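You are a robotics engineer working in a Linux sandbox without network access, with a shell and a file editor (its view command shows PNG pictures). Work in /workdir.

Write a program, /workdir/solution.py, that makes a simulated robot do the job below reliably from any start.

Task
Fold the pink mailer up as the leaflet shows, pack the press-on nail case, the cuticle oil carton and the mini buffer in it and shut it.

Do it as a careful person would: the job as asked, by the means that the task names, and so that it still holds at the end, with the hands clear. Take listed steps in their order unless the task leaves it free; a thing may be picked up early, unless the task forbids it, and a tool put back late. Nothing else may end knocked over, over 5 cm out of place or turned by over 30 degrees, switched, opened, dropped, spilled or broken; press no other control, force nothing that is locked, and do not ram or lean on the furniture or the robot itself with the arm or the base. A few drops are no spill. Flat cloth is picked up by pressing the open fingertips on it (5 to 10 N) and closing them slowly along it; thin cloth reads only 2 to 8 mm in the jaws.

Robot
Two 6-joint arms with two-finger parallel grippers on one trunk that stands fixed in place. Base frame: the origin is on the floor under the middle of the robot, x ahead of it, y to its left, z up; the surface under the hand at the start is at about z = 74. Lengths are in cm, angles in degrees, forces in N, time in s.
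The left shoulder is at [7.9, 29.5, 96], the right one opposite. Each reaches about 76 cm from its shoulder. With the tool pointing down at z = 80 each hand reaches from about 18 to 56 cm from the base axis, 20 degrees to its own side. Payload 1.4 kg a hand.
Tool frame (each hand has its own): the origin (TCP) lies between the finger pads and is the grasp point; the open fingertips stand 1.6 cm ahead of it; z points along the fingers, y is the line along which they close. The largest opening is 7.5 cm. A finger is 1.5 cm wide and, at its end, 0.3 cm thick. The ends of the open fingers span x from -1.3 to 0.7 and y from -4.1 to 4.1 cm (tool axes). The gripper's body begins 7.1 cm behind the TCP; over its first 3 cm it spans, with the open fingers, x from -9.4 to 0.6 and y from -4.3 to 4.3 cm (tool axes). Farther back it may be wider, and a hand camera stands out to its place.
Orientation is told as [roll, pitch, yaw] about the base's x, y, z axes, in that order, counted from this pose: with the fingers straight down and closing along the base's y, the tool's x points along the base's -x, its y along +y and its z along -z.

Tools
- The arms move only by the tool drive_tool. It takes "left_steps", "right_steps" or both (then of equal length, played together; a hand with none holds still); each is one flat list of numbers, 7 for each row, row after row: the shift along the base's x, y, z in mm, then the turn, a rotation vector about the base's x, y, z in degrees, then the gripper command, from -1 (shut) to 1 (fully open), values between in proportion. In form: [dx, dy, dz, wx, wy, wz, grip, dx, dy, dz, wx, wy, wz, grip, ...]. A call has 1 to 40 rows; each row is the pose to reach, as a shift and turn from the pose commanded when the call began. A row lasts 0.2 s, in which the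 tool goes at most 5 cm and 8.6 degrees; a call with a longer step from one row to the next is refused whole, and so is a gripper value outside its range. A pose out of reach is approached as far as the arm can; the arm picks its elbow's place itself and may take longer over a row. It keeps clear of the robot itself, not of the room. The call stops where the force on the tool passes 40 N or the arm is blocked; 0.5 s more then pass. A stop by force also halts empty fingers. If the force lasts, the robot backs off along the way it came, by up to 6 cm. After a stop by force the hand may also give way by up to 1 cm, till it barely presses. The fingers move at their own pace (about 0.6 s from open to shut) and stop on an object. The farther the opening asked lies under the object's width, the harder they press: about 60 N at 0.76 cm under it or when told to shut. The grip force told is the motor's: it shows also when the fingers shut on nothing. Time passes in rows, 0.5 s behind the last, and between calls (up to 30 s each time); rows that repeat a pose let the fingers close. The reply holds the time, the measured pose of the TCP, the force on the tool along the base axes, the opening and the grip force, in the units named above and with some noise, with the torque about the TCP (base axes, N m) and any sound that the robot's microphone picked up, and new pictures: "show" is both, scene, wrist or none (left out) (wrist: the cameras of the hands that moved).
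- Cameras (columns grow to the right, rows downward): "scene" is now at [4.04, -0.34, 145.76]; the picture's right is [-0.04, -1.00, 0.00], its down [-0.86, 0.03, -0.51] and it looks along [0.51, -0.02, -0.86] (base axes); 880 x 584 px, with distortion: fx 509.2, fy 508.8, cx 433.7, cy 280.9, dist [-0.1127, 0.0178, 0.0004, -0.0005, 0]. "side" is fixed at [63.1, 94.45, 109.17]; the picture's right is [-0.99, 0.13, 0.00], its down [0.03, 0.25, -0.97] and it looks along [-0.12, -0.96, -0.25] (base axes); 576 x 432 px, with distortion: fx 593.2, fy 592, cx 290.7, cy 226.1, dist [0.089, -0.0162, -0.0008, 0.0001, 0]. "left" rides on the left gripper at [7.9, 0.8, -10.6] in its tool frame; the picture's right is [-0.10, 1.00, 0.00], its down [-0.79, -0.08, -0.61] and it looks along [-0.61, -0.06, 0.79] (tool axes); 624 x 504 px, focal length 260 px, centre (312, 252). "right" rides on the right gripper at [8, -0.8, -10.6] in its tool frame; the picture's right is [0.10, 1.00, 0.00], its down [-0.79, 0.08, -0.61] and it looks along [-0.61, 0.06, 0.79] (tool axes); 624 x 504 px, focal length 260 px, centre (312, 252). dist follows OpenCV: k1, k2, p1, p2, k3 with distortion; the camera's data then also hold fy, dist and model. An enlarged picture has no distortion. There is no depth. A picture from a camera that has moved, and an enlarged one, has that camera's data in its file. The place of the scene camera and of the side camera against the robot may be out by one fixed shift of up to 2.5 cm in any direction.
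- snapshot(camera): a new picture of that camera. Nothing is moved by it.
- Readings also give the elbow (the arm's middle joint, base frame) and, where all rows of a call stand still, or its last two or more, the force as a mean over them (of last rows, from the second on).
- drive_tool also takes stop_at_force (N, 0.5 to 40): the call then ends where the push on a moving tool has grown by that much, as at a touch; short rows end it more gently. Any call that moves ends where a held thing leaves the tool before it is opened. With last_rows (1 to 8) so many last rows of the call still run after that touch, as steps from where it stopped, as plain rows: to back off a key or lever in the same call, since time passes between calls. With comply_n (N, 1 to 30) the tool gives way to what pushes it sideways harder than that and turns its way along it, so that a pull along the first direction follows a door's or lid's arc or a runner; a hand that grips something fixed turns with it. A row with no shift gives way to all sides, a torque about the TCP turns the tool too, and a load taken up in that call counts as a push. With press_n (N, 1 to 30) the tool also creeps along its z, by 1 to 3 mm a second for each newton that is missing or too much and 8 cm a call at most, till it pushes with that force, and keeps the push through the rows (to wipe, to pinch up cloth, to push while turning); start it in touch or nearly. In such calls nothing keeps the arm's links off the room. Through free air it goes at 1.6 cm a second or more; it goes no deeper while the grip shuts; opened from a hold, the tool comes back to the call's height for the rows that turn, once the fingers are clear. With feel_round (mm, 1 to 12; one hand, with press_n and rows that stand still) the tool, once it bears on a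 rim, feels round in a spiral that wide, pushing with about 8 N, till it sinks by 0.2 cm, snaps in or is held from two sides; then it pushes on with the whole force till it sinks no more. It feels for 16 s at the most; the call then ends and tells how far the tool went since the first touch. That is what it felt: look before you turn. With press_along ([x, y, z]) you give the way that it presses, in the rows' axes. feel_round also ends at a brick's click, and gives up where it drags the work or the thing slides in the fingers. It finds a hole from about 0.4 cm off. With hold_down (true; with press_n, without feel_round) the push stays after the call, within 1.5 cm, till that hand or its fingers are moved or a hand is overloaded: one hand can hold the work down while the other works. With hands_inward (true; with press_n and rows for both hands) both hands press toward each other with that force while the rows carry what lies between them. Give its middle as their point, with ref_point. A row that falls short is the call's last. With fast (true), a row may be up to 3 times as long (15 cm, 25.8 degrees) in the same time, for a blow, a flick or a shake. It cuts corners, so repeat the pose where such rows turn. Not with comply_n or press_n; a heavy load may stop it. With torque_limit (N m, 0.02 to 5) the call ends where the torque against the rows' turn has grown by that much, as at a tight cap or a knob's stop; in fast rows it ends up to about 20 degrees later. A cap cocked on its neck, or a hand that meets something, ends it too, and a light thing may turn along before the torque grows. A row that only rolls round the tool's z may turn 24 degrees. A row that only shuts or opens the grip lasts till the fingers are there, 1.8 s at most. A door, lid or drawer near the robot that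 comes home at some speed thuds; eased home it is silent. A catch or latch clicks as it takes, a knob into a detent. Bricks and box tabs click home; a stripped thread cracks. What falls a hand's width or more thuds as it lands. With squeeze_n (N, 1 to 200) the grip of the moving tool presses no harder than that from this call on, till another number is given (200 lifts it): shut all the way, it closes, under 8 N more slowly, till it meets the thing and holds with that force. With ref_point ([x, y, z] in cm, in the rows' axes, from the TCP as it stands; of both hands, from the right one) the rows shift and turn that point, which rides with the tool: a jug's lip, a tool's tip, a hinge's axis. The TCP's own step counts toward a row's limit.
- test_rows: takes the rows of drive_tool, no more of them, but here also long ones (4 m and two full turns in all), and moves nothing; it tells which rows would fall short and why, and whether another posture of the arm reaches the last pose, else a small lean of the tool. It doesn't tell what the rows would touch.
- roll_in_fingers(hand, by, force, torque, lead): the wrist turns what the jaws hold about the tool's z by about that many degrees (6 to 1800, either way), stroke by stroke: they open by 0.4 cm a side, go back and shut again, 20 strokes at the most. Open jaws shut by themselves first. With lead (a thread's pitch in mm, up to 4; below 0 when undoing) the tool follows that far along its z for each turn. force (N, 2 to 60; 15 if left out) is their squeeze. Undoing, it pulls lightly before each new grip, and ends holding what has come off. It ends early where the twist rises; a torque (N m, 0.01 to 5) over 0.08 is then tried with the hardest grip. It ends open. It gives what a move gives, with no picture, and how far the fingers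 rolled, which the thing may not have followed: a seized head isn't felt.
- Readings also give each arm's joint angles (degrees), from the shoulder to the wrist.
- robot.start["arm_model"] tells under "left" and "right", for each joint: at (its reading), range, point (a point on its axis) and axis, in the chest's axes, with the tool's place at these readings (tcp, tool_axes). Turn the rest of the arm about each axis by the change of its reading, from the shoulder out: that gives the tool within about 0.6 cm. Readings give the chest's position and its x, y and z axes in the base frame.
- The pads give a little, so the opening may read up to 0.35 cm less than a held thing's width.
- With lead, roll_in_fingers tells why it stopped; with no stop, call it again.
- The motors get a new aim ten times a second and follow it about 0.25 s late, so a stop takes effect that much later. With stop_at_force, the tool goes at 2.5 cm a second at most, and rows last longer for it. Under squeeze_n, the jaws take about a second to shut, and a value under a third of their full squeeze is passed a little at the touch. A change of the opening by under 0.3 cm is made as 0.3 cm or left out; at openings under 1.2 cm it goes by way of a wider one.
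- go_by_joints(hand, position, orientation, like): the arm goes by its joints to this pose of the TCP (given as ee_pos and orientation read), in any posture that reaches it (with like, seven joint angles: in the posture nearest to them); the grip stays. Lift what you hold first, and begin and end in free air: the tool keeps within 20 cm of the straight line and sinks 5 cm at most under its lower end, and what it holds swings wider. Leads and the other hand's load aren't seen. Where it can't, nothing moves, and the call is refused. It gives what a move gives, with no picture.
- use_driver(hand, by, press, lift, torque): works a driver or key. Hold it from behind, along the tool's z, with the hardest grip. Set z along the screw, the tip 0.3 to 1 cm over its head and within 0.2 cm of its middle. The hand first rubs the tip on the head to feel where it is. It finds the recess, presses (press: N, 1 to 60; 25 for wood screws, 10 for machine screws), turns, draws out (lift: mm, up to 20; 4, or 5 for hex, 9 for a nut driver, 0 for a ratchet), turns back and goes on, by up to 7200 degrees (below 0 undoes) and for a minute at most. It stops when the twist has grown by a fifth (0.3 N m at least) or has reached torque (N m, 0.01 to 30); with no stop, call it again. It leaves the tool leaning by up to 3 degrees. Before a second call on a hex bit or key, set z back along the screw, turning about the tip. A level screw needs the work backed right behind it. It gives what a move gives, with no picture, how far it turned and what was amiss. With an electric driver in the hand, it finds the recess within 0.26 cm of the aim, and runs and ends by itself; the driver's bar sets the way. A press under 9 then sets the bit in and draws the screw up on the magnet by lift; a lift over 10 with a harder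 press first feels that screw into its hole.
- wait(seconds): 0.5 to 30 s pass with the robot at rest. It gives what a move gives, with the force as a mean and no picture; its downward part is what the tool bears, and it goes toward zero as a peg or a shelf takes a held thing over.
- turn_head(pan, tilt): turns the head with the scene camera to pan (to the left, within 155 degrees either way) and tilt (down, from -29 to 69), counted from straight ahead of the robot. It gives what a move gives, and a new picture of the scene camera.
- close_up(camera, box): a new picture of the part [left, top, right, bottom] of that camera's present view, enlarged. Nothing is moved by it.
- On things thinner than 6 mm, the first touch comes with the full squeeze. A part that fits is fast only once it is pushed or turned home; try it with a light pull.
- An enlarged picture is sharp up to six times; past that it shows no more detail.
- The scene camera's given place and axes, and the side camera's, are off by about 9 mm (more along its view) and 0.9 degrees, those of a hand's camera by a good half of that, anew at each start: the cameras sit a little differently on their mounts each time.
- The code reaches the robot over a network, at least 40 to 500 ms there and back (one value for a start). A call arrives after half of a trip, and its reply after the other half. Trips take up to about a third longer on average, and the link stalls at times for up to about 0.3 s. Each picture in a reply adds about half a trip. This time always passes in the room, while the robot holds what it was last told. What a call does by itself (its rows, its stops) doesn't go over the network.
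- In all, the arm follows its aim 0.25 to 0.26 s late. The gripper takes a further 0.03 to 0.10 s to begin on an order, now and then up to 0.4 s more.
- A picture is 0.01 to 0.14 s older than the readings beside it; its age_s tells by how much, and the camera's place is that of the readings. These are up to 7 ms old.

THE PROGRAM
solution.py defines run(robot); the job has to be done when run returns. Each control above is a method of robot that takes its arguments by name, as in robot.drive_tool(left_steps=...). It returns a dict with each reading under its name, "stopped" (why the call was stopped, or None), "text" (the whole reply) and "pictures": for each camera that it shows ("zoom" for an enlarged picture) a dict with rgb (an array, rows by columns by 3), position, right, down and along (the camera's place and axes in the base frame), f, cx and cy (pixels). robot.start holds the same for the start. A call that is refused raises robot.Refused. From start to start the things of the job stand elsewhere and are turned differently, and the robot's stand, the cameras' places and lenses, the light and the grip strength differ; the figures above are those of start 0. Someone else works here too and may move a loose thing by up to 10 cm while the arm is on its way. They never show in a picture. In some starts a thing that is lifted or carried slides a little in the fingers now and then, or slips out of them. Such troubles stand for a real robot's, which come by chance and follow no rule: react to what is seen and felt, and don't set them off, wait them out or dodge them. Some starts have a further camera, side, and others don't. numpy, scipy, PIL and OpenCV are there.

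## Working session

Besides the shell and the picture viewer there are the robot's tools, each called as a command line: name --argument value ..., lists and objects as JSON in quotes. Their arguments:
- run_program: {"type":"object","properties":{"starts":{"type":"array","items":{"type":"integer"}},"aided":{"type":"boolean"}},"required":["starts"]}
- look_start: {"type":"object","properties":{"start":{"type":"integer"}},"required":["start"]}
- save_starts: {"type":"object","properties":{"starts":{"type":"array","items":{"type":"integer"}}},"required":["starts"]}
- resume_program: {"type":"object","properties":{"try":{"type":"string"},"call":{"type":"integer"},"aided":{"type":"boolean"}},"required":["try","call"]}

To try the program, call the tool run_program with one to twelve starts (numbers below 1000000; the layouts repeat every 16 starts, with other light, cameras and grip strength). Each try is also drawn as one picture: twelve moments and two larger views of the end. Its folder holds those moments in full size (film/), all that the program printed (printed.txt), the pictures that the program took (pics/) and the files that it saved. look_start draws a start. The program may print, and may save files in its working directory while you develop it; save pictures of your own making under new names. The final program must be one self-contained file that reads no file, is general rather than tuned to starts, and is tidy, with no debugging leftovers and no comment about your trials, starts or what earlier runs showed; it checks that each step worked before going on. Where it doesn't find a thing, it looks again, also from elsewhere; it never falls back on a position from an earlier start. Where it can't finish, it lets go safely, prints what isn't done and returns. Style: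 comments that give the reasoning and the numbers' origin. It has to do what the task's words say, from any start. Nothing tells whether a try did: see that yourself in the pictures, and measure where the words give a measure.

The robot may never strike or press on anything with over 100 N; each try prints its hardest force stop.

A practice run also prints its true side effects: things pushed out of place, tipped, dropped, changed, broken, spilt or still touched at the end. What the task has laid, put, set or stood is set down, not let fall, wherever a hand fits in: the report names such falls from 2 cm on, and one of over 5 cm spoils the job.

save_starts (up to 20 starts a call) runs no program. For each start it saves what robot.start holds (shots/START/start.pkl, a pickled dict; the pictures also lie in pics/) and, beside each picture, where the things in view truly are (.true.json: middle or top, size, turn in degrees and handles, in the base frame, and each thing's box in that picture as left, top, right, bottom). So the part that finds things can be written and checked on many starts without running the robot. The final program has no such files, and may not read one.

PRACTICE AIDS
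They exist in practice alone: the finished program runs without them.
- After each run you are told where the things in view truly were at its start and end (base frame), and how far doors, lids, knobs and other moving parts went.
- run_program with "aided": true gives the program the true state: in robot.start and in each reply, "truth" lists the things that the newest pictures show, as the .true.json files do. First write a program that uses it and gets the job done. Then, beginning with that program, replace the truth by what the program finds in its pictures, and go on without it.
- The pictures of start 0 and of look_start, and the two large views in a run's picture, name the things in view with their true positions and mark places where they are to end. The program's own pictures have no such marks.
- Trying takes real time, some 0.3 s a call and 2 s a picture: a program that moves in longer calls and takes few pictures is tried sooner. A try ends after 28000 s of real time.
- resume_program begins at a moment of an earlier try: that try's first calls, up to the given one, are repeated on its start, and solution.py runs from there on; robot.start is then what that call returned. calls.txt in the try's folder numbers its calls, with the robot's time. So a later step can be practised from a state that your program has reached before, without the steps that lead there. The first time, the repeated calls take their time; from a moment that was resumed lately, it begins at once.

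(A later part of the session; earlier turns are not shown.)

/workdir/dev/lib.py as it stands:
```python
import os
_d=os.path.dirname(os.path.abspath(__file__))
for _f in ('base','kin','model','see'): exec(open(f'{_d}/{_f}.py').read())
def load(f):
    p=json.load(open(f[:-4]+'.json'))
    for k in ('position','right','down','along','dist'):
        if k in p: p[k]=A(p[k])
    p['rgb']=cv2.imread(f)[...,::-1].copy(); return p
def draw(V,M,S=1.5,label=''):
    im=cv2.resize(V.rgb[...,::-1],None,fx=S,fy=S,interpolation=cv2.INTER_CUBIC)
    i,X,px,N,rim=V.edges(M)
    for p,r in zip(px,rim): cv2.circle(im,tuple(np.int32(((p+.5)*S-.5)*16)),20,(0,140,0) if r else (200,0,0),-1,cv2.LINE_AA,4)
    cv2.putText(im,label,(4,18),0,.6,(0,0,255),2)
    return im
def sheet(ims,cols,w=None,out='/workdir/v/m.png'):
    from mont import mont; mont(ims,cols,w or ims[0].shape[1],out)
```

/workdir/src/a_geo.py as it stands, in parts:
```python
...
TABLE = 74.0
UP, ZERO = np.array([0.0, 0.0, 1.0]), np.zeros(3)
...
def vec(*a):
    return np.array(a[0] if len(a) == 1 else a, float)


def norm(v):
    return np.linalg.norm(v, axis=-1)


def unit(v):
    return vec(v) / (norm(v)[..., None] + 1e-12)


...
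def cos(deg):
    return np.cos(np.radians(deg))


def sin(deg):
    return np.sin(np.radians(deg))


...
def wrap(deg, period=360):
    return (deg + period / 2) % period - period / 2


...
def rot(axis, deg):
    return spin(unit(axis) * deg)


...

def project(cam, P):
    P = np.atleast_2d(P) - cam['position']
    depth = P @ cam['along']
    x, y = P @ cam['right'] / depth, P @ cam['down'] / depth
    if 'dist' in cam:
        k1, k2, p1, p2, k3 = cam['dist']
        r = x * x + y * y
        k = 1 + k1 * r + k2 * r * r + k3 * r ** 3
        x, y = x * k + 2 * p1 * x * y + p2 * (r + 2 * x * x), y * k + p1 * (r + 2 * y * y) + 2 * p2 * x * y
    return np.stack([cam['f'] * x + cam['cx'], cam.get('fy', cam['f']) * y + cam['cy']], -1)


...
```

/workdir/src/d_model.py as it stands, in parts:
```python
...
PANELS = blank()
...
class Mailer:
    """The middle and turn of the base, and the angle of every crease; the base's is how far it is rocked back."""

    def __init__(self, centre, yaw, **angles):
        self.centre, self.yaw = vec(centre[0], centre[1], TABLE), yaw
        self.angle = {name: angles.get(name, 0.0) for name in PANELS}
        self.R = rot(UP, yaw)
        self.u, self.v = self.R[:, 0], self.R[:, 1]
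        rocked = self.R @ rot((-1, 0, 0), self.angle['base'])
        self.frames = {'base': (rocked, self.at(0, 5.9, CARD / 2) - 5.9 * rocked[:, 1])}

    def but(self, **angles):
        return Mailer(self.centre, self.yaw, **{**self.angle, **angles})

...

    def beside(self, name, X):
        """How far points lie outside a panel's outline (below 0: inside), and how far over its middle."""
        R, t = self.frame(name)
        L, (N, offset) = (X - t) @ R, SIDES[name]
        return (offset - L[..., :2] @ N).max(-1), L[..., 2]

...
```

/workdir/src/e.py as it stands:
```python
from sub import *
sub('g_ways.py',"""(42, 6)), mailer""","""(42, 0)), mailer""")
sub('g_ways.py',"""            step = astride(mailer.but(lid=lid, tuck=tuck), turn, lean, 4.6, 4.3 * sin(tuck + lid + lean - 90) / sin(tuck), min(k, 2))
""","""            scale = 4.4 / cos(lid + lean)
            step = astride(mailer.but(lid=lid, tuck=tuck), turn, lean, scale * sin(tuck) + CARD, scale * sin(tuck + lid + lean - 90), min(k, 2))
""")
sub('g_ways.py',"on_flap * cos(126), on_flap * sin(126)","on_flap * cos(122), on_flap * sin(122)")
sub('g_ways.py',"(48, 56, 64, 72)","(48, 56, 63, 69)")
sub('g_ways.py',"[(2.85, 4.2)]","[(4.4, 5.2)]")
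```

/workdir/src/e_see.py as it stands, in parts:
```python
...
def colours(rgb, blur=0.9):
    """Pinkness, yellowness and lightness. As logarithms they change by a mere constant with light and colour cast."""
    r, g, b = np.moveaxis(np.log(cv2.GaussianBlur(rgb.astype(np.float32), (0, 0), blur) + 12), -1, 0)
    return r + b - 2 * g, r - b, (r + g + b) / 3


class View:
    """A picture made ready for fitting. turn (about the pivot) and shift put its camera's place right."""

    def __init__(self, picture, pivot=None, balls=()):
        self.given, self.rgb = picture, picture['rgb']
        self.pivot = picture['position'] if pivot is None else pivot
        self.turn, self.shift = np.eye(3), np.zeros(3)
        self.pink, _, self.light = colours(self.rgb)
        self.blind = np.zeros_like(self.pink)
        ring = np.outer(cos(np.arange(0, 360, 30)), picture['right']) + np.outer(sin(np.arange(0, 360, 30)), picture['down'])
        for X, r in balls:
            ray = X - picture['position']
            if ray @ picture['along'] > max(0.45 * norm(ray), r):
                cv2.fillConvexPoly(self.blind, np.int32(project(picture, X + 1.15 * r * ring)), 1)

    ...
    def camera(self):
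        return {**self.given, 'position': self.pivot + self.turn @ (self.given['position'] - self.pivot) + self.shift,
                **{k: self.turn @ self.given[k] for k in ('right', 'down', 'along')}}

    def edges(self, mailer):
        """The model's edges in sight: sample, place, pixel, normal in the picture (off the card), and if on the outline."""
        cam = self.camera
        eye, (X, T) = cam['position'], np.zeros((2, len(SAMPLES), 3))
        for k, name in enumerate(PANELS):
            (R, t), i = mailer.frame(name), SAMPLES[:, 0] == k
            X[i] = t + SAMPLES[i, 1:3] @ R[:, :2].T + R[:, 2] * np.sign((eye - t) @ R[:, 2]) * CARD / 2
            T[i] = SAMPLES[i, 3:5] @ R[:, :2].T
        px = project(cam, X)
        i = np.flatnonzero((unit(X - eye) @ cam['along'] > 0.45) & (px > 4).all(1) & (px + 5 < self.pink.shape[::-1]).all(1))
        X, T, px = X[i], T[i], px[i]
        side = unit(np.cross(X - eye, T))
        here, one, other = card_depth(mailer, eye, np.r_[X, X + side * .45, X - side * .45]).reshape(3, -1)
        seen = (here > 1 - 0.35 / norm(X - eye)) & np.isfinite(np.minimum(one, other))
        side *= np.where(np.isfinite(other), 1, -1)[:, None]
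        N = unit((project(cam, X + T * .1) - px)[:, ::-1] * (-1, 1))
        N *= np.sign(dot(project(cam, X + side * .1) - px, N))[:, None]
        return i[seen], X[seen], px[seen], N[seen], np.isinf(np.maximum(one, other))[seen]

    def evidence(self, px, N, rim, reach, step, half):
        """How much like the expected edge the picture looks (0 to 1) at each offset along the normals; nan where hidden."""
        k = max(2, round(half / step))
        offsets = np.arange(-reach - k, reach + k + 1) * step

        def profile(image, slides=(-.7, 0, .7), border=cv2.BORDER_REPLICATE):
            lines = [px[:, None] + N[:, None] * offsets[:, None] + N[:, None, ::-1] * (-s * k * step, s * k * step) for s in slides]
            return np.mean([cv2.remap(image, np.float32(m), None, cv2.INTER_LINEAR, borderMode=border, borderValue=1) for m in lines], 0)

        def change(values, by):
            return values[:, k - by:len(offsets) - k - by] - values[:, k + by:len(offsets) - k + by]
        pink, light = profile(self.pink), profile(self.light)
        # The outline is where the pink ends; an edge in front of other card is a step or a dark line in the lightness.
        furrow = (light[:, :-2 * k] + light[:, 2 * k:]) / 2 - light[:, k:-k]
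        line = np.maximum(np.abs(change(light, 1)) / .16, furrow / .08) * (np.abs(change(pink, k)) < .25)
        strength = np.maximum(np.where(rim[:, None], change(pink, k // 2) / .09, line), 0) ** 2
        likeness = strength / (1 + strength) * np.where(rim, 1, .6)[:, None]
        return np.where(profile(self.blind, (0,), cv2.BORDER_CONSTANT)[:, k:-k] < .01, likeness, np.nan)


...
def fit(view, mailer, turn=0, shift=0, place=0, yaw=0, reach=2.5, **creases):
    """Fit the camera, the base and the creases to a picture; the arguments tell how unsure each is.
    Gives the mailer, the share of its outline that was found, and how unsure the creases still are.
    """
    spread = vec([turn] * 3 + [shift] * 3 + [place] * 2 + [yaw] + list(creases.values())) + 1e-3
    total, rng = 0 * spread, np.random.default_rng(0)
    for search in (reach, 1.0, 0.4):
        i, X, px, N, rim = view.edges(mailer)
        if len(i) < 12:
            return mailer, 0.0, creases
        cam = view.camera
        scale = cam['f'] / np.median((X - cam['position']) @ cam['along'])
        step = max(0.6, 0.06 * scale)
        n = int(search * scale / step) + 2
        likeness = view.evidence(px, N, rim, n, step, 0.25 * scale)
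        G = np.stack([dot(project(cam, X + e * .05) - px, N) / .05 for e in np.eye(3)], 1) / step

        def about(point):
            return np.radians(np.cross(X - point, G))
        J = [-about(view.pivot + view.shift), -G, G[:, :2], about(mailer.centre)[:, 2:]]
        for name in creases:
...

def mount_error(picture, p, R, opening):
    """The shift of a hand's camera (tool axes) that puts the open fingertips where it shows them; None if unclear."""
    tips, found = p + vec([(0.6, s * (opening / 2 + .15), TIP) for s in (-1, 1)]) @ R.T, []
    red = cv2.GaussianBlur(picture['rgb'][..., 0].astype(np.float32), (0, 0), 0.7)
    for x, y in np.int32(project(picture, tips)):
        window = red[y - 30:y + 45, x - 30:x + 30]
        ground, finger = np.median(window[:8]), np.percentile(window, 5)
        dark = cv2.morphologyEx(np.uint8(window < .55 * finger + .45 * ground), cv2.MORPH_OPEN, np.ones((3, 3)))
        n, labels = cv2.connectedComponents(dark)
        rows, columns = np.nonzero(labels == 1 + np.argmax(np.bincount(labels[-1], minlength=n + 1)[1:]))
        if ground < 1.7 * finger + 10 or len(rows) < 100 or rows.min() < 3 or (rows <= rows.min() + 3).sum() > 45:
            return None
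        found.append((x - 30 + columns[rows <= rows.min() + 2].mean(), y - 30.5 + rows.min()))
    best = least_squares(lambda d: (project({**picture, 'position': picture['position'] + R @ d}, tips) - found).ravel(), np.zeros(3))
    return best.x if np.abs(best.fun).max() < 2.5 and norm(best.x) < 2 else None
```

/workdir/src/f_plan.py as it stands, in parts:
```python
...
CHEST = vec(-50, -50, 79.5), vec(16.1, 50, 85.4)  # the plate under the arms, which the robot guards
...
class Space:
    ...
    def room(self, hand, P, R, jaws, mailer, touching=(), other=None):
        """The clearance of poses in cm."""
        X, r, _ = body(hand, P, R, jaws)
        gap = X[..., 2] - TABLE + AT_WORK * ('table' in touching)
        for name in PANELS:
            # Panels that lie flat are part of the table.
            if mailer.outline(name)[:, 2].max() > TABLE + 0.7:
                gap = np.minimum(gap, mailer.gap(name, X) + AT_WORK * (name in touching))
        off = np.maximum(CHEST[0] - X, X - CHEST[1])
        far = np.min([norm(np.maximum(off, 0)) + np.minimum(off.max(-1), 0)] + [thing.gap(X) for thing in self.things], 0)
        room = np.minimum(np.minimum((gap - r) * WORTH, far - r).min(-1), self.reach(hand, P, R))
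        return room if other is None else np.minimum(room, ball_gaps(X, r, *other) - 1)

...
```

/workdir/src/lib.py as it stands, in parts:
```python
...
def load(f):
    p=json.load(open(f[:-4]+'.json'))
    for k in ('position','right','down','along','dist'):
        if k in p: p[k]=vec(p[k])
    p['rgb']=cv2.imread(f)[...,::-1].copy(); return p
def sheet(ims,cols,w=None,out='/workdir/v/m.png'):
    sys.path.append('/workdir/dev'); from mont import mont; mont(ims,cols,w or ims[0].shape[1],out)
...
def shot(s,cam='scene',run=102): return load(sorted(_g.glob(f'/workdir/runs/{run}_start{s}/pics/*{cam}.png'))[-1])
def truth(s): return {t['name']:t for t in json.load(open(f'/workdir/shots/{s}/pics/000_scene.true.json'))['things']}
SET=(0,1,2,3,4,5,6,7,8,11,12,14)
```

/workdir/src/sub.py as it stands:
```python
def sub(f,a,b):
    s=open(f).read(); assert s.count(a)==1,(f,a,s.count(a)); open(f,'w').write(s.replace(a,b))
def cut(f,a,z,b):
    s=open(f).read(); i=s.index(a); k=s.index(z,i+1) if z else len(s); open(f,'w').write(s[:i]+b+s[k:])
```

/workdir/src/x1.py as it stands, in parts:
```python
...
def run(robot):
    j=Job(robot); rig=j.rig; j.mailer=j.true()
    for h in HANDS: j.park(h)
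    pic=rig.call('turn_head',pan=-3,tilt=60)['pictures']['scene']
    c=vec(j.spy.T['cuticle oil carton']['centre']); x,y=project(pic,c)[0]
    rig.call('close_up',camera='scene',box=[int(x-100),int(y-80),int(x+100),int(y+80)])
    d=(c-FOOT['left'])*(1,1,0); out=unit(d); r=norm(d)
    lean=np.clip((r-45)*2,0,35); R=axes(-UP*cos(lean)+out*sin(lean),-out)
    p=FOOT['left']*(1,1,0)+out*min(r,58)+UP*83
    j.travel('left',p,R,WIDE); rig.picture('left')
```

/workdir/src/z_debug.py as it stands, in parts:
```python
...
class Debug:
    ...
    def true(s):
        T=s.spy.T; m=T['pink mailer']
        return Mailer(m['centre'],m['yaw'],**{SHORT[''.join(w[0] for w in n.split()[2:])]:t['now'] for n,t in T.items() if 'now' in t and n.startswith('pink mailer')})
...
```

View /workdir/v/m.png

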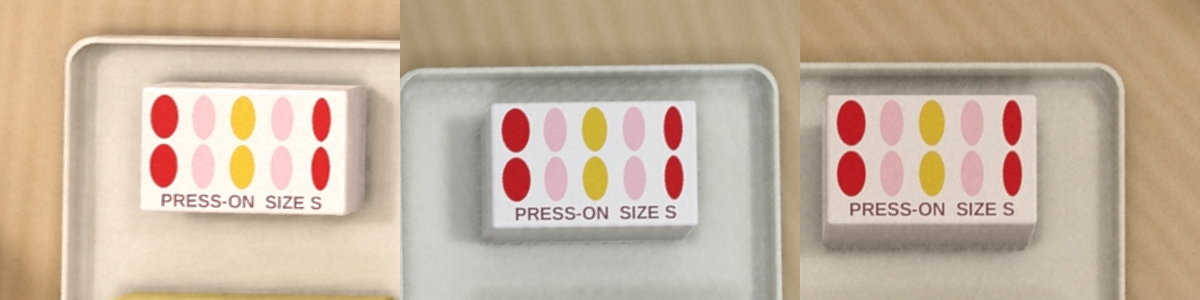

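```bash
cd /workdir/src; cp -r ../src ../src_old; mv e.py /tmp/; mv i_fold.py j_fold.py; mv h_job.py i_bench.py; mv g_ways.py h_ways.py; mv f_plan.py g_plan.py
python3 - <<'E'
from sub import *
sub('e_see.py',"self.pink, _, self.light = colours(self.rgb)","self.pink, self.yellow, self.light = colours(self.rgb)")
sub('e_see.py','''def mount_error(''','''def agreement(view, mailer):
    """Each edge sample that the picture bears out, within 0.2 cm, counts for the model; each other one against it."""
    i, X, px, N, rim = view.edges(mailer)
    if not len(i):
        return 0.0
    scale = view.scale(X)
    step = max(0.6, 0.06 * scale)
    return np.nansum(view.evidence(px, N, rim, int(0.2 * scale / step) + 1, step, 0.25 * scale).max(1) - np.where(rim, .45, .25))


def scan(views, mailer, name, spread):
    """Try a crease at every angle that it may have, for a bend that failed leaves it far from the expected one."""
    angles = mailer.angle[name] + np.arange(-3.5 * spread, 3.5 * spread + 1, 4)
    scores = [sum(agreement(view, mailer.but(**{name: a})) for view in views) - 0.5 * abs(a - mailer.angle[name]) / spread for a in angles]
    return mailer.but(**{name: angles[np.argmax(scores)]})


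def mount_error(''')
sub('e_see.py','''    def edges(self, mailer):''','''    def scale(self, X):
        """Pixels to the centimetre."""
        cam = self.camera
        return cam['f'] / np.median((X - cam['position']) @ cam['along'])

    def edges(self, mailer):''')
sub('e_see.py','''        cam = view.camera
        scale = cam['f'] / np.median((X - cam['position']) @ cam['along'])
''','''        cam, scale = view.camera, view.scale(X)
''')
E
cat > f_find.py <<'E'
# ---------------------------------------------------------------- finding things on the table

class Map:
    """A level square seen from above; rows run along x and columns along y."""

    def __init__(self, middle, half, cell):
        self.middle, self.cell, self.n = middle, cell, int(half / cell)

    def of(self, view, image):
        """What an image holds at each cell; 0 where that is out of sight."""
        k, cam = np.arange(-self.n, self.n + 1) * self.cell, view.camera
        P = self.middle + np.stack(np.broadcast_arrays(k[:, None], k, 0), -1).reshape(-1, 3)
        px = np.where((unit(P - cam['position']) @ cam['along'])[:, None] > 0.5, project(cam, P), -9)
        return cv2.remap(np.float32(image * (1 - view.blind)), np.float32(px).reshape(len(k), len(k), 2), None, cv2.INTER_LINEAR)

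    def cells(self, P):
        return ((P - self.middle) / self.cell + self.n)[..., :2]

    def read(self, image, P):
        return image[tuple(np.moveaxis(np.clip(np.rint(self.cells(P)), 0, 2 * self.n).astype(int), -1, 0))]

    def shadow(self, view, shapes):
        """The cells that convex shapes hide from a camera."""
        eye, mask = view.camera['position'], np.zeros((2 * self.n + 1,) * 2, np.uint8)
        for P in shapes:
            cells = self.cells(eye + (P - eye) * (self.middle[2] - eye[2]) / (P[:, 2:] - eye[2]))
            cv2.fillConvexPoly(mask, cv2.convexHull(np.int32(16 * cells[:, ::-1])), 1, shift=4)
        return mask


def disc(radius):
    return cv2.getStructuringElement(cv2.MORPH_ELLIPSE, (2 * radius + 1,) * 2)


def match(view, votes, thing, radius, yaws, cell):
    """Slide and turn a thing until its shapes cover votes of 1 with votes of -1 around. Gives it and a score up to 1."""
    middle = np.r_[thing.centre[:2], np.median(np.concatenate(thing.shapes())[:, 2])]
    size = 1.3 * norm(np.concatenate(thing.shapes()) - middle).max() + 6 * cell
    small, large, best = Map(middle, size, cell), Map(middle, size + radius, cell), (-np.inf, thing)
    ground = large.of(view, np.clip(votes, -1, 1))
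    for yaw in yaws:
        inside = small.shadow(view, thing.moved(thing.centre, yaw).shapes())
        ring = cv2.dilate(inside, disc(3)) - inside
        kernel = cv2.GaussianBlur(np.float32(inside / inside.sum() - ring / ring.sum()) / 2, (0, 0), 0.7)
        _, score, _, at = cv2.minMaxLoc(cv2.matchTemplate(ground, kernel, cv2.TM_CCORR))
        if score > best[0]:
            best = score, thing.moved(middle[:2] + (vec(at[::-1]) - large.n + small.n) * cell, yaw)
    return best[::-1]


def wood(pink, yellow):
    """Pinkness and yellowness of the table, the most yellow large thing in view. Other colours are told from these."""
    rank = yellow - 2 * pink
    low, high = np.percentile(rank, (76, 90))
    chosen = (rank >= low) & (rank <= high)
    return np.median(pink[chosen]), np.median(yellow[chosen])


TRAY, CASE, CARTON, BUFFER = 'order tray', 'press-on nail case', 'cuticle oil carton', 'mini buffer'
SIZES = {TRAY: vec(16, 21, 1.2), CASE: vec(8.5, 5.2, 1.6), CARTON: vec(11, 1.8, 1.7), BUFFER: vec(7.5, 2.4, 1.6)}
TRAY_FLOOR = 0.4
# The case is as white as the tray, so it is found by the red and yellow nails on its label: middle and half width of each.
NAILS = [(a, b, width) for a, width in ((-3.25, .54), (0, .47), (3.25, .35)) for b in (1.42, -0.64)]


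def votes_for(name, pink, yellow):
    """Above 0 where the colour, counted from the table's, is a thing's. Each limit lies half way to the nearest other colour."""
    if name == TRAY:
        return np.maximum(2 * pink - yellow - .2, -pink - .1) / .1
    if name == CASE:
        return np.maximum(np.minimum(pink - .45, yellow - .1), np.minimum(-pink - .2, yellow - .3)) / .1
    if name == CARTON:
        return np.minimum(-pink - .11, .45 - yellow) / .06
    if name == BUFFER:
        return np.minimum(pink - .2, -yellow - .29) / .07
    return np.minimum(pink - .14, .6 - pink) / .04


class Thing:
    """The tray or one of the goods; centre is the middle of its underside."""

    def __init__(self, name, centre, yaw):
        self.name, self.size, self.centre, self.yaw, self.R = name, SIZES[name], centre, yaw, rot(UP, yaw)

    def moved(self, centre, yaw):
        return Thing(self.name, np.r_[centre, self.centre[len(centre):]], yaw)

    def at(self, shares):
        return self.centre + (vec(shares) * self.size) @ self.R.T

    def corners(self):
        return self.at(list(product((-.5, .5), (-.5, .5), (0, 1))))

    def shapes(self):
        if self.name != CASE:
            return [self.corners()]
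        k = np.arange(0, 360, 30)
        return [self.at(np.stack([a + width * cos(k), b + 0.88 * sin(k), self.size[2] + 0 * k], 1) / self.size) for a, b, width in NAILS]

    def gap(self, X):
        return box_gap((X - self.centre) @ self.R, self.size * (-.5, -.5, -9), self.size * (.5, .5, 1))


def find(view, thing, radius, turn=180):
    """Search for the mailer or a thing near where it is believed to be: first roughly, then closely."""
    votes = votes_for(thing.name, view.pink - view.wood[0], view.yellow - view.wood[1])
    cell = 0.25 if thing.name in (CASE, CARTON, BUFFER) else 0.8
    thing, _ = match(view, votes, thing, radius, thing.yaw + np.arange(-turn, turn, 6), cell)
    return match(view, votes, thing, 1 + radius / 5, thing.yaw + np.arange(-6, 7), 0.4 * cell)


class Table:
    """The table's edge, and the tall things on it. One picture tells no height, so each counts as 30 cm tall."""

    def __init__(self, view, mailer, tray):
        self.map = Map(vec(55, -5, TABLE), 65, 0.5)
        pink, yellow = (self.map.of(view, cv2.GaussianBlur(a - b, (0, 0), 1.2)) for a, b in zip((view.pink, view.yellow), view.wood))
        seen, grey = self.map.of(view, 1) > .99, 2 * pink - yellow
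        known = cv2.dilate(self.map.shadow(view, mailer.shapes() + tray.shapes()), disc(2)) > 0
        rgb = np.dstack([self.map.of(view, view.rgb[..., k]) for k in range(3)])
        # Glare pales the wood but is lighter than it. From cells that are surely one or the other, both spread up to an edge.
        glare = rgb[..., 0] > np.median(rgb[seen & (grey < .06), 0]) - 5
        sure = [cv2.erode(np.uint8(mask), disc(2)) for mask in (seen & ((grey < .1) | known), ~seen | (grey > .3) & ~known & ~glare)]
        top = np.uint8(cv2.watershed(np.uint8(rgb), np.int32(sure[0] + 2 * sure[1])) == 1)
        outline = max(cv2.findContours(cv2.morphologyEx(top, cv2.MORPH_OPEN, disc(4)), cv2.RETR_EXTERNAL, cv2.CHAIN_APPROX_SIMPLE)[0], key=cv2.contourArea)
        free, whole = (cv2.fillPoly(0 * top, [line], 1) for line in (outline, cv2.convexHull(outline)))
        tall = cv2.morphologyEx((whole - free) * seen, cv2.MORPH_OPEN, disc(8))
        self.inside, self.free = self.depth(whole), self.depth(1 - tall)

    def depth(self, mask):
        return self.map.cell * np.subtract(*(cv2.distanceTransform(m, cv2.DIST_L2, 5).clip(0, 999) for m in (mask, 1 - mask)))

    def gap(self, X):
        """Beyond the edge a finger would find nothing to stand on, so that is out of bounds too."""
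        height = X[..., 2] - TABLE
        return np.minimum(np.maximum(self.map.read(self.free, X), height - 30), np.maximum(self.map.read(self.inside, X), 3 * height - 2))


E
python3 - <<'E'
from sub import *
sub('a_geo.py','def project(','''def box_gap(X, low, high):
    """How far points lie outside a box (below 0: inside)."""
    off = np.maximum(low - X, X - high)
    return norm(np.maximum(off, 0)) + np.minimum(off.max(-1), 0)


def project(''')
sub('g_plan.py','''        off = np.maximum(CHEST[0] - X, X - CHEST[1])
        far = np.min([norm(np.maximum(off, 0)) + np.minimum(off.max(-1), 0)] + [''','''        far = np.min([box_gap(X, *CHEST)] + [''')
sub('d_model.py','''    def __init__(self, centre, yaw, **angles):''','''    name = 'pink mailer'

    def __init__(self, centre, yaw, **angles):''')
sub('d_model.py','''    def beside(self''','''    def shapes(self):
        return [self.outline(name) for name in PANELS]

    def beside(self''')
sub('e_see.py','''        self.blind = np''','''        self.wood = wood(self.pink[::4, ::4], self.yellow[::4, ::4])
        self.blind = np''')
s=open('f_find.py').read(); i=s.index('def wood('); k=s.index('TRAY, CASE, CARTON, BUFFER ='); w=s[i:k]; open('f_find.py','w').write(s[:i]+s[k:]); sub('e_see.py','class View:',w+'class View:')
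E
cat >> lib.py <<'E'
def headview(p):
    v=View(p); cv2.fillPoly(v.blind,[np.int32(project(p,vec([(18,y,85.4) for y in range(-45,46,5)]+[(0,45,85.4),(0,-45,85.4)])))],1); return v
def survey(s):
    v=headview(shot(s)); M,q=find(v,Mailer((45,-5),0),40); M,f,_=fit(v,M,turn=.6,shift=1.5,place=9,yaw=9)
    tray,qt=find(v,Thing(TRAY,vec(55,5,TABLE),0),40,90); return v,M,tray,Table(v,M,tray),(q,f,qt)
E
OMP_NUM_THREADS=1 python3 - <<'E'
from lib import *
ims=[]
for s in SET:
    t0=time.time(); v,M,tray,tab,q=survey(s); T=truth(s); m=T['pink mailer']; t1=time.time()-t0
    o=f"{s} {t1:.1f}s {vec(q)} M{(M.centre-m['centre'])[:2].round(1)}{wrap(M.yaw-m['yaw']):.1f} z{v.shift[2]:.1f}"
    z=View(shot(s,'zoom')); z.turn,z.shift,z.wood=v.turn,v.shift,v.wood; h=View(shot(s,'left'))
    for n in (CASE,CARTON,BUFFER):
        a,qa=find(v,Thing(n,vec(50,0,74.4),0),35); b,qb=find(z,a,10); c,qc=find(h,b,4,18)
        o+=f" | {qa:.2f} {qb:.2f} {qc:.2f} {(b.centre-T[n]['centre']-M.centre+m['centre'])[:2].round(1)}{wrap(b.yaw-T[n]['yaw'],360 if n==CASE else 180):.0f} {(c.centre-T[n]['centre'])[:2].round(1)}{wrap(c.yaw-T[n]['yaw'],180):.0f}"
    print(o.replace('[ ','[').replace('  ',' '))
    im=np.uint8(np.dstack([tab.map.of(v,v.rgb[...,k]) for k in (2,1,0)])); im[tab.free<0,2]=255; im[tab.inside<0]//=2; im[tab.map.shadow(v,tray.shapes())>0,1]=255; ims.append(im[::-1,::-1][20:215].copy())
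sheet(ims,6)
E
```

```text
0 0.6s [0.92 0.67 0.38] M[-0.7 -1.8]0.7 z0.8 | 0.55 0.77 0.47 [-0.5 -0.3]0 [3. -0.5]-1 | 0.82 0.85 0.47 [-0.7 -0.3]0 [4. 0.]0 | 0.29 0.34 0.01 [-0.7 -0.2]3 [-7.2 -1.9]9
1 0.4s [0.77 0.79 0.42] M[-0.6 -2.6]1.1 z0.2 | 0.49 0.73 0.69 [-1.5 0.1]0 [-0.2 0.1]0 | 0.82 0.86 0.84 [-1.1 0. ]1 [-0. 0.]0 | 0.33 0.41 0.84 [-0.9 -0.1]3 [-0.1 -0.1]0
2 0.4s [0.89 0.64 0.8 ] M[-1.8 2. ]0.8 z-0.1 | 0.60 0.79 0.55 [-0.4 -0.3]0 [-0.1 -0.2]-2 | 0.82 0.88 0.56 [-0.5 -0.4]0 [-0.2 0.3]-2 | 0.70 0.81 0.87 [-0.3 -0.4]1 [-0.1 0.2]-1
3 0.4s [0.88 0.49 0.72] M[-1.2 1. ]-1.2 z1.3 | 0.41 0.75 0.20 [0.4 -0.7]-1 [-3.6 1. ]4 | 0.82 0.88 0.83 [0.6 -0.8]-1 [-0.8 1.1]3 | 0.58 0.66 0.86 [0.7 -0.9]0 [-1.1 1. ]2
4 0.4s [0.91 0.65 0.79] M[0.9 -1.4]-0.8 z1.8 | 0.59 0.77 0.62 [0.4 -0.2]-1 [1.5 -1.7]-2 | 0.84 0.88 0.62 [0.3 -0.5]0 [1.2 -1.5]0 | 0.79 0.86 0.71 [0.4 -0.6]1 [1.9 -1.8]2
5 0.4s [0.79 0.81 0.51] M[-0.2 1.7]-0.2 z-0.1 | 0.66 0.78 0.73 [-0.1 -0.4]0 [-0.2 -0.6]-2 | 0.81 0.85 0.84 [-0.1 -0.4]-1 [-0.2 -0.5]-2 | 0.17 0.00 0.00 [-44.6 -15.7]-51 [-50.6 -19.8]-75
6 0.4s [0.85 0.68 0.42] M[0.7 1.2]0.2 z-0.1 | 0.57 0.75 0.27 [-0.5 -0.2]1 [-1.7 -0.2]-2 | 0.80 0.87 0.79 [-0.7 -0.2]0 [1.1 -1. ]-1 | 0.22 0.36 0.75 [-0.7 -0.3]2 [1.7 -0.9]-2
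7 0.4s [0.91 0.41 0.68] M[-2.2 -0.8]0.2 z1.4 | 0.54 0.77 0.61 [-0.3 -0.3]1 [0.4 0.8]-3 | 0.75 0.81 0.57 [-0.2 -0.2]1 [-0.9 1.8]-2 | 0.46 0.60 0.74 [-0.2 -0.3]2 [0. 1.2]-3
8 0.4s [0.69 0.15 0.51] M[-5.3 -0.7]1.0 z-0.6 | 0.44 0.54 0.28 [0.5 -0.9]-2 [-0.8 0.7]-5 | 0.79 0.82 0.81 [0.5 -1.5]-1 [-0.4 0.7]-4 | 0.17 0.00 0.00 [-51.3 -17. ]-64 [-62.4 -23.6]-88
11 0.4s [0.6 0.22 0.44] M[-2.8 1.9]-0.2 z-1.1 | 0.53 0.77 0.63 [-0.5 -0.2]-1 [-0.5 0.6]2 | 0.80 0.84 0.87 [-0.4 -0.1]0 [0. 0.6]2 | 0.21 0.30 0.26 [-0.3 -0.1]1 [0.5 0.1]0
12 0.4s [0.93 0.67 0.37] M[0. -1.2]0.2 z1.0 | 0.50 0.78 0.18 [-0.6 -0.1]0 [2.9 0.9]6 | 0.82 0.87 0.64 [-0.5 -0. ]0 [3.2 -1.9]6 | 0.29 0.32 0.56 [-0.3 -0.1]3 [2.7 -3. ]-2
14 0.4s [0.87 0.77 0.78] M[1.1 0.5]1.0 z0.7 | 0.58 0.77 0.66 [-0.8 -0.5]0 [-0.3 0.2]0 | 0.80 0.84 0.58 [-0.5 -0.3]1 [-1.6 1. ]0 | 0.76 0.86 0.75 [-0.5 -0.2]1 [-0.2 0.7]-1
```

View /workdir/v/m.png

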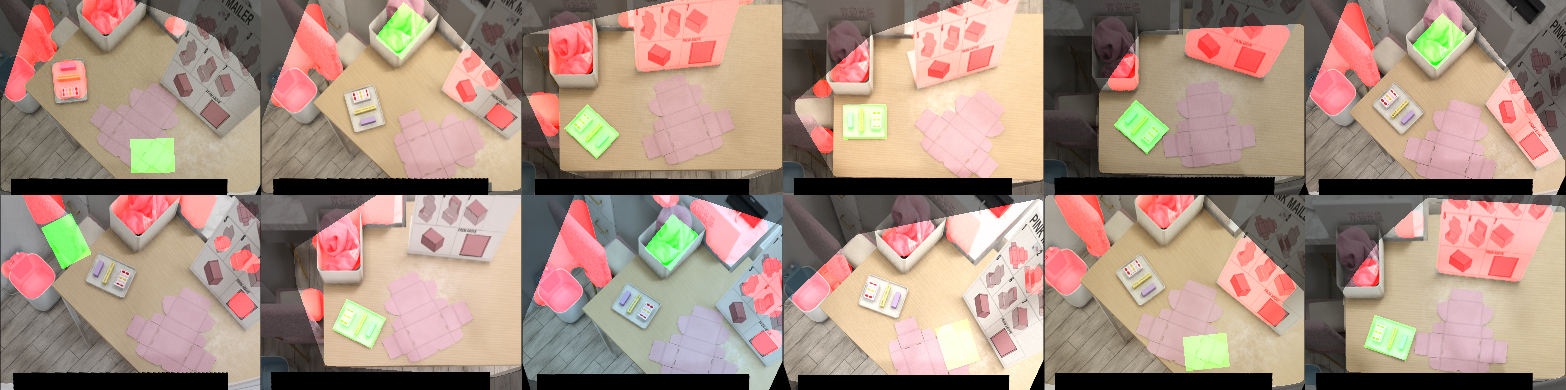

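```bash
cd /workdir/src; python3 - <<'E'
from sub import *
cut('e_see.py','def wood(','class View:','')
sub('e_see.py','''        self.wood = wood(self.pink[::4, ::4], self.yellow[::4, ::4])
''','')
sub('e_see.py',"k = max(2, round(half / step))","k = round(max(half, 3) / step)")
sub('f_find.py','TRAY, CASE, CARTON, BUFFER =','''def wood_colour(view):
    """Pinkness and yellowness of the table, the most yellow large thing before the robot. Other colours count from these."""
    pink, yellow, seen = (Map(vec(52, 0, TABLE), 33, 1).of(view, image) for image in (view.pink, view.yellow, 1))
    order = np.argsort((2 * pink - yellow)[seen > .99])
    return [np.median(image[seen > .99][order[len(order) // 20:len(order) // 3]]) for image in (pink, yellow)]


TRAY, CASE, CARTON, BUFFER =''')
sub('f_find.py','def find(view, thing,','def find(view, wood, thing,')
sub('f_find.py','view.pink - view.wood[0], view.yellow - view.wood[1]','view.pink - wood[0], view.yellow - wood[1]')
sub('f_find.py','(self, view, mailer, tray)','(self, view, wood, mailer, tray)')
sub('f_find.py','view.yellow), view.wood))','view.yellow), wood))')
sub('f_find.py','return np.maximum(2 * pink - yellow - .2, -pink - .1) / .1','return np.minimum(np.maximum(2 * pink - yellow - .2, -pink - .1), 2 * (.17 - pink)) / .1')
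cut('lib.py','def survey',None,'''def survey(s):
    v=headview(shot(s)); w=v.wood=wood_colour(v); M,q=find(v,w,Mailer((45,-5),0),40); M,f,_=fit(v,M,turn=.6,shift=1.5,place=9,yaw=9)
    tray,qt=find(v,w,Thing(TRAY,vec(55,5,TABLE),0),40,90); return v,M,tray,Table(v,w,M,tray),(q,f,qt)
''')
E
cat > t.py <<'E'
from lib import *
ims=[]
for s in SET:
    v,M,tray,tab,q=survey(s); T=truth(s); m=T['pink mailer']
    o=f"{s} {vec(q)} M{(M.centre-m['centre'])[:2].round(1)} z{v.shift[2]:.1f}"
    z=View(shot(s,'zoom')); z.turn,z.shift=v.turn,v.shift; h=View(shot(s,'left'))
    for n in (CASE,CARTON,BUFFER):
        a,qa=find(v,v.wood,Thing(n,vec(50,0,74.4),0),35); b,qb=find(z,v.wood,a,10); c,qc=find(h,wood_colour(h),b,4,18)
        o+=f" | {qa:.1f} {qb:.1f} {qc:.1f}"
    print(o.replace('[ ','[').replace('  ',' '))
    im=np.uint8(np.dstack([tab.map.of(v,v.rgb[...,k]) for k in (2,1,0)])); im[tab.free<0,2]=255; im[tab.inside<0]//=2; im[tab.map.shadow(v,tray.shapes())>0,1]=255; ims.append(im[::-1,::-1][20:215].copy())
sheet(ims,6)
E
OMP_NUM_THREADS=1 python3 t.py
```

```text
0 [0.91 0.97 0.69] M[-0.6 -1.8] z0.8 | 0.5 0.8 0.5 | 0.8 0.9 0.5 | 0.8 0.8 0.0
1 [0.75 0.97 0.72] M[-0.5 -2.7] z0.3 | 0.4 0.7 0.7 | 0.8 0.9 0.8 | 0.8 0.9 0.9
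2 [0.89 0.97 0.7 ] M[-1.7 1.9] z-0.1 | 0.6 0.8 0.6 | 0.8 0.9 0.6 | 0.8 0.9 0.7
3 [0.88 0.96 0.73] M[-1.2 1. ] z1.4 | 0.4 0.7 0.2 | 0.8 0.9 0.8 | 0.8 0.8 0.8
4 [0.91 0.97 0.72] M[0.9 -1.5] z1.9 | 0.6 0.8 0.6 | 0.8 0.9 0.7 | 0.8 0.9 0.5
5 [0.77 0.98 0.73] M[-0.2 1.7] z-0.0 | 0.6 0.8 0.7 | 0.8 0.9 0.8 | 0.8 0.9 0.8
6 [0.83 0.97 0.72] M[0.8 1.2] z0.0 | 0.5 0.8 0.3 | 0.8 0.9 0.8 | 0.8 0.9 0.8
7 [0.92 0.97 0.7 ] M[-2.1 -0.9] z1.4 | 0.5 0.8 0.6 | 0.7 0.8 0.6 | 0.6 0.7 0.3
8 [0.69 0.99 0.74] M[-1.5 -1.6] z2.4 | 0.5 0.8 0.3 | 0.8 0.9 0.8 | 0.8 0.9 0.8
11 [0.6 0.94 0.76] M[-2.7 1.9] z-1.1 | 0.4 0.8 0.6 | 0.8 0.8 0.9 | 0.8 0.9 0.6
12 [0.93 0.97 0.71] M[0. -1.1] z1.1 | 0.4 0.8 0.2 | 0.8 0.9 0.6 | 0.8 0.8 0.6
14 [0.87 0.98 0.72] M[1.1 0.5] z0.8 | 0.6 0.8 0.7 | 0.8 0.8 0.6 | 0.8 0.9 0.4
```

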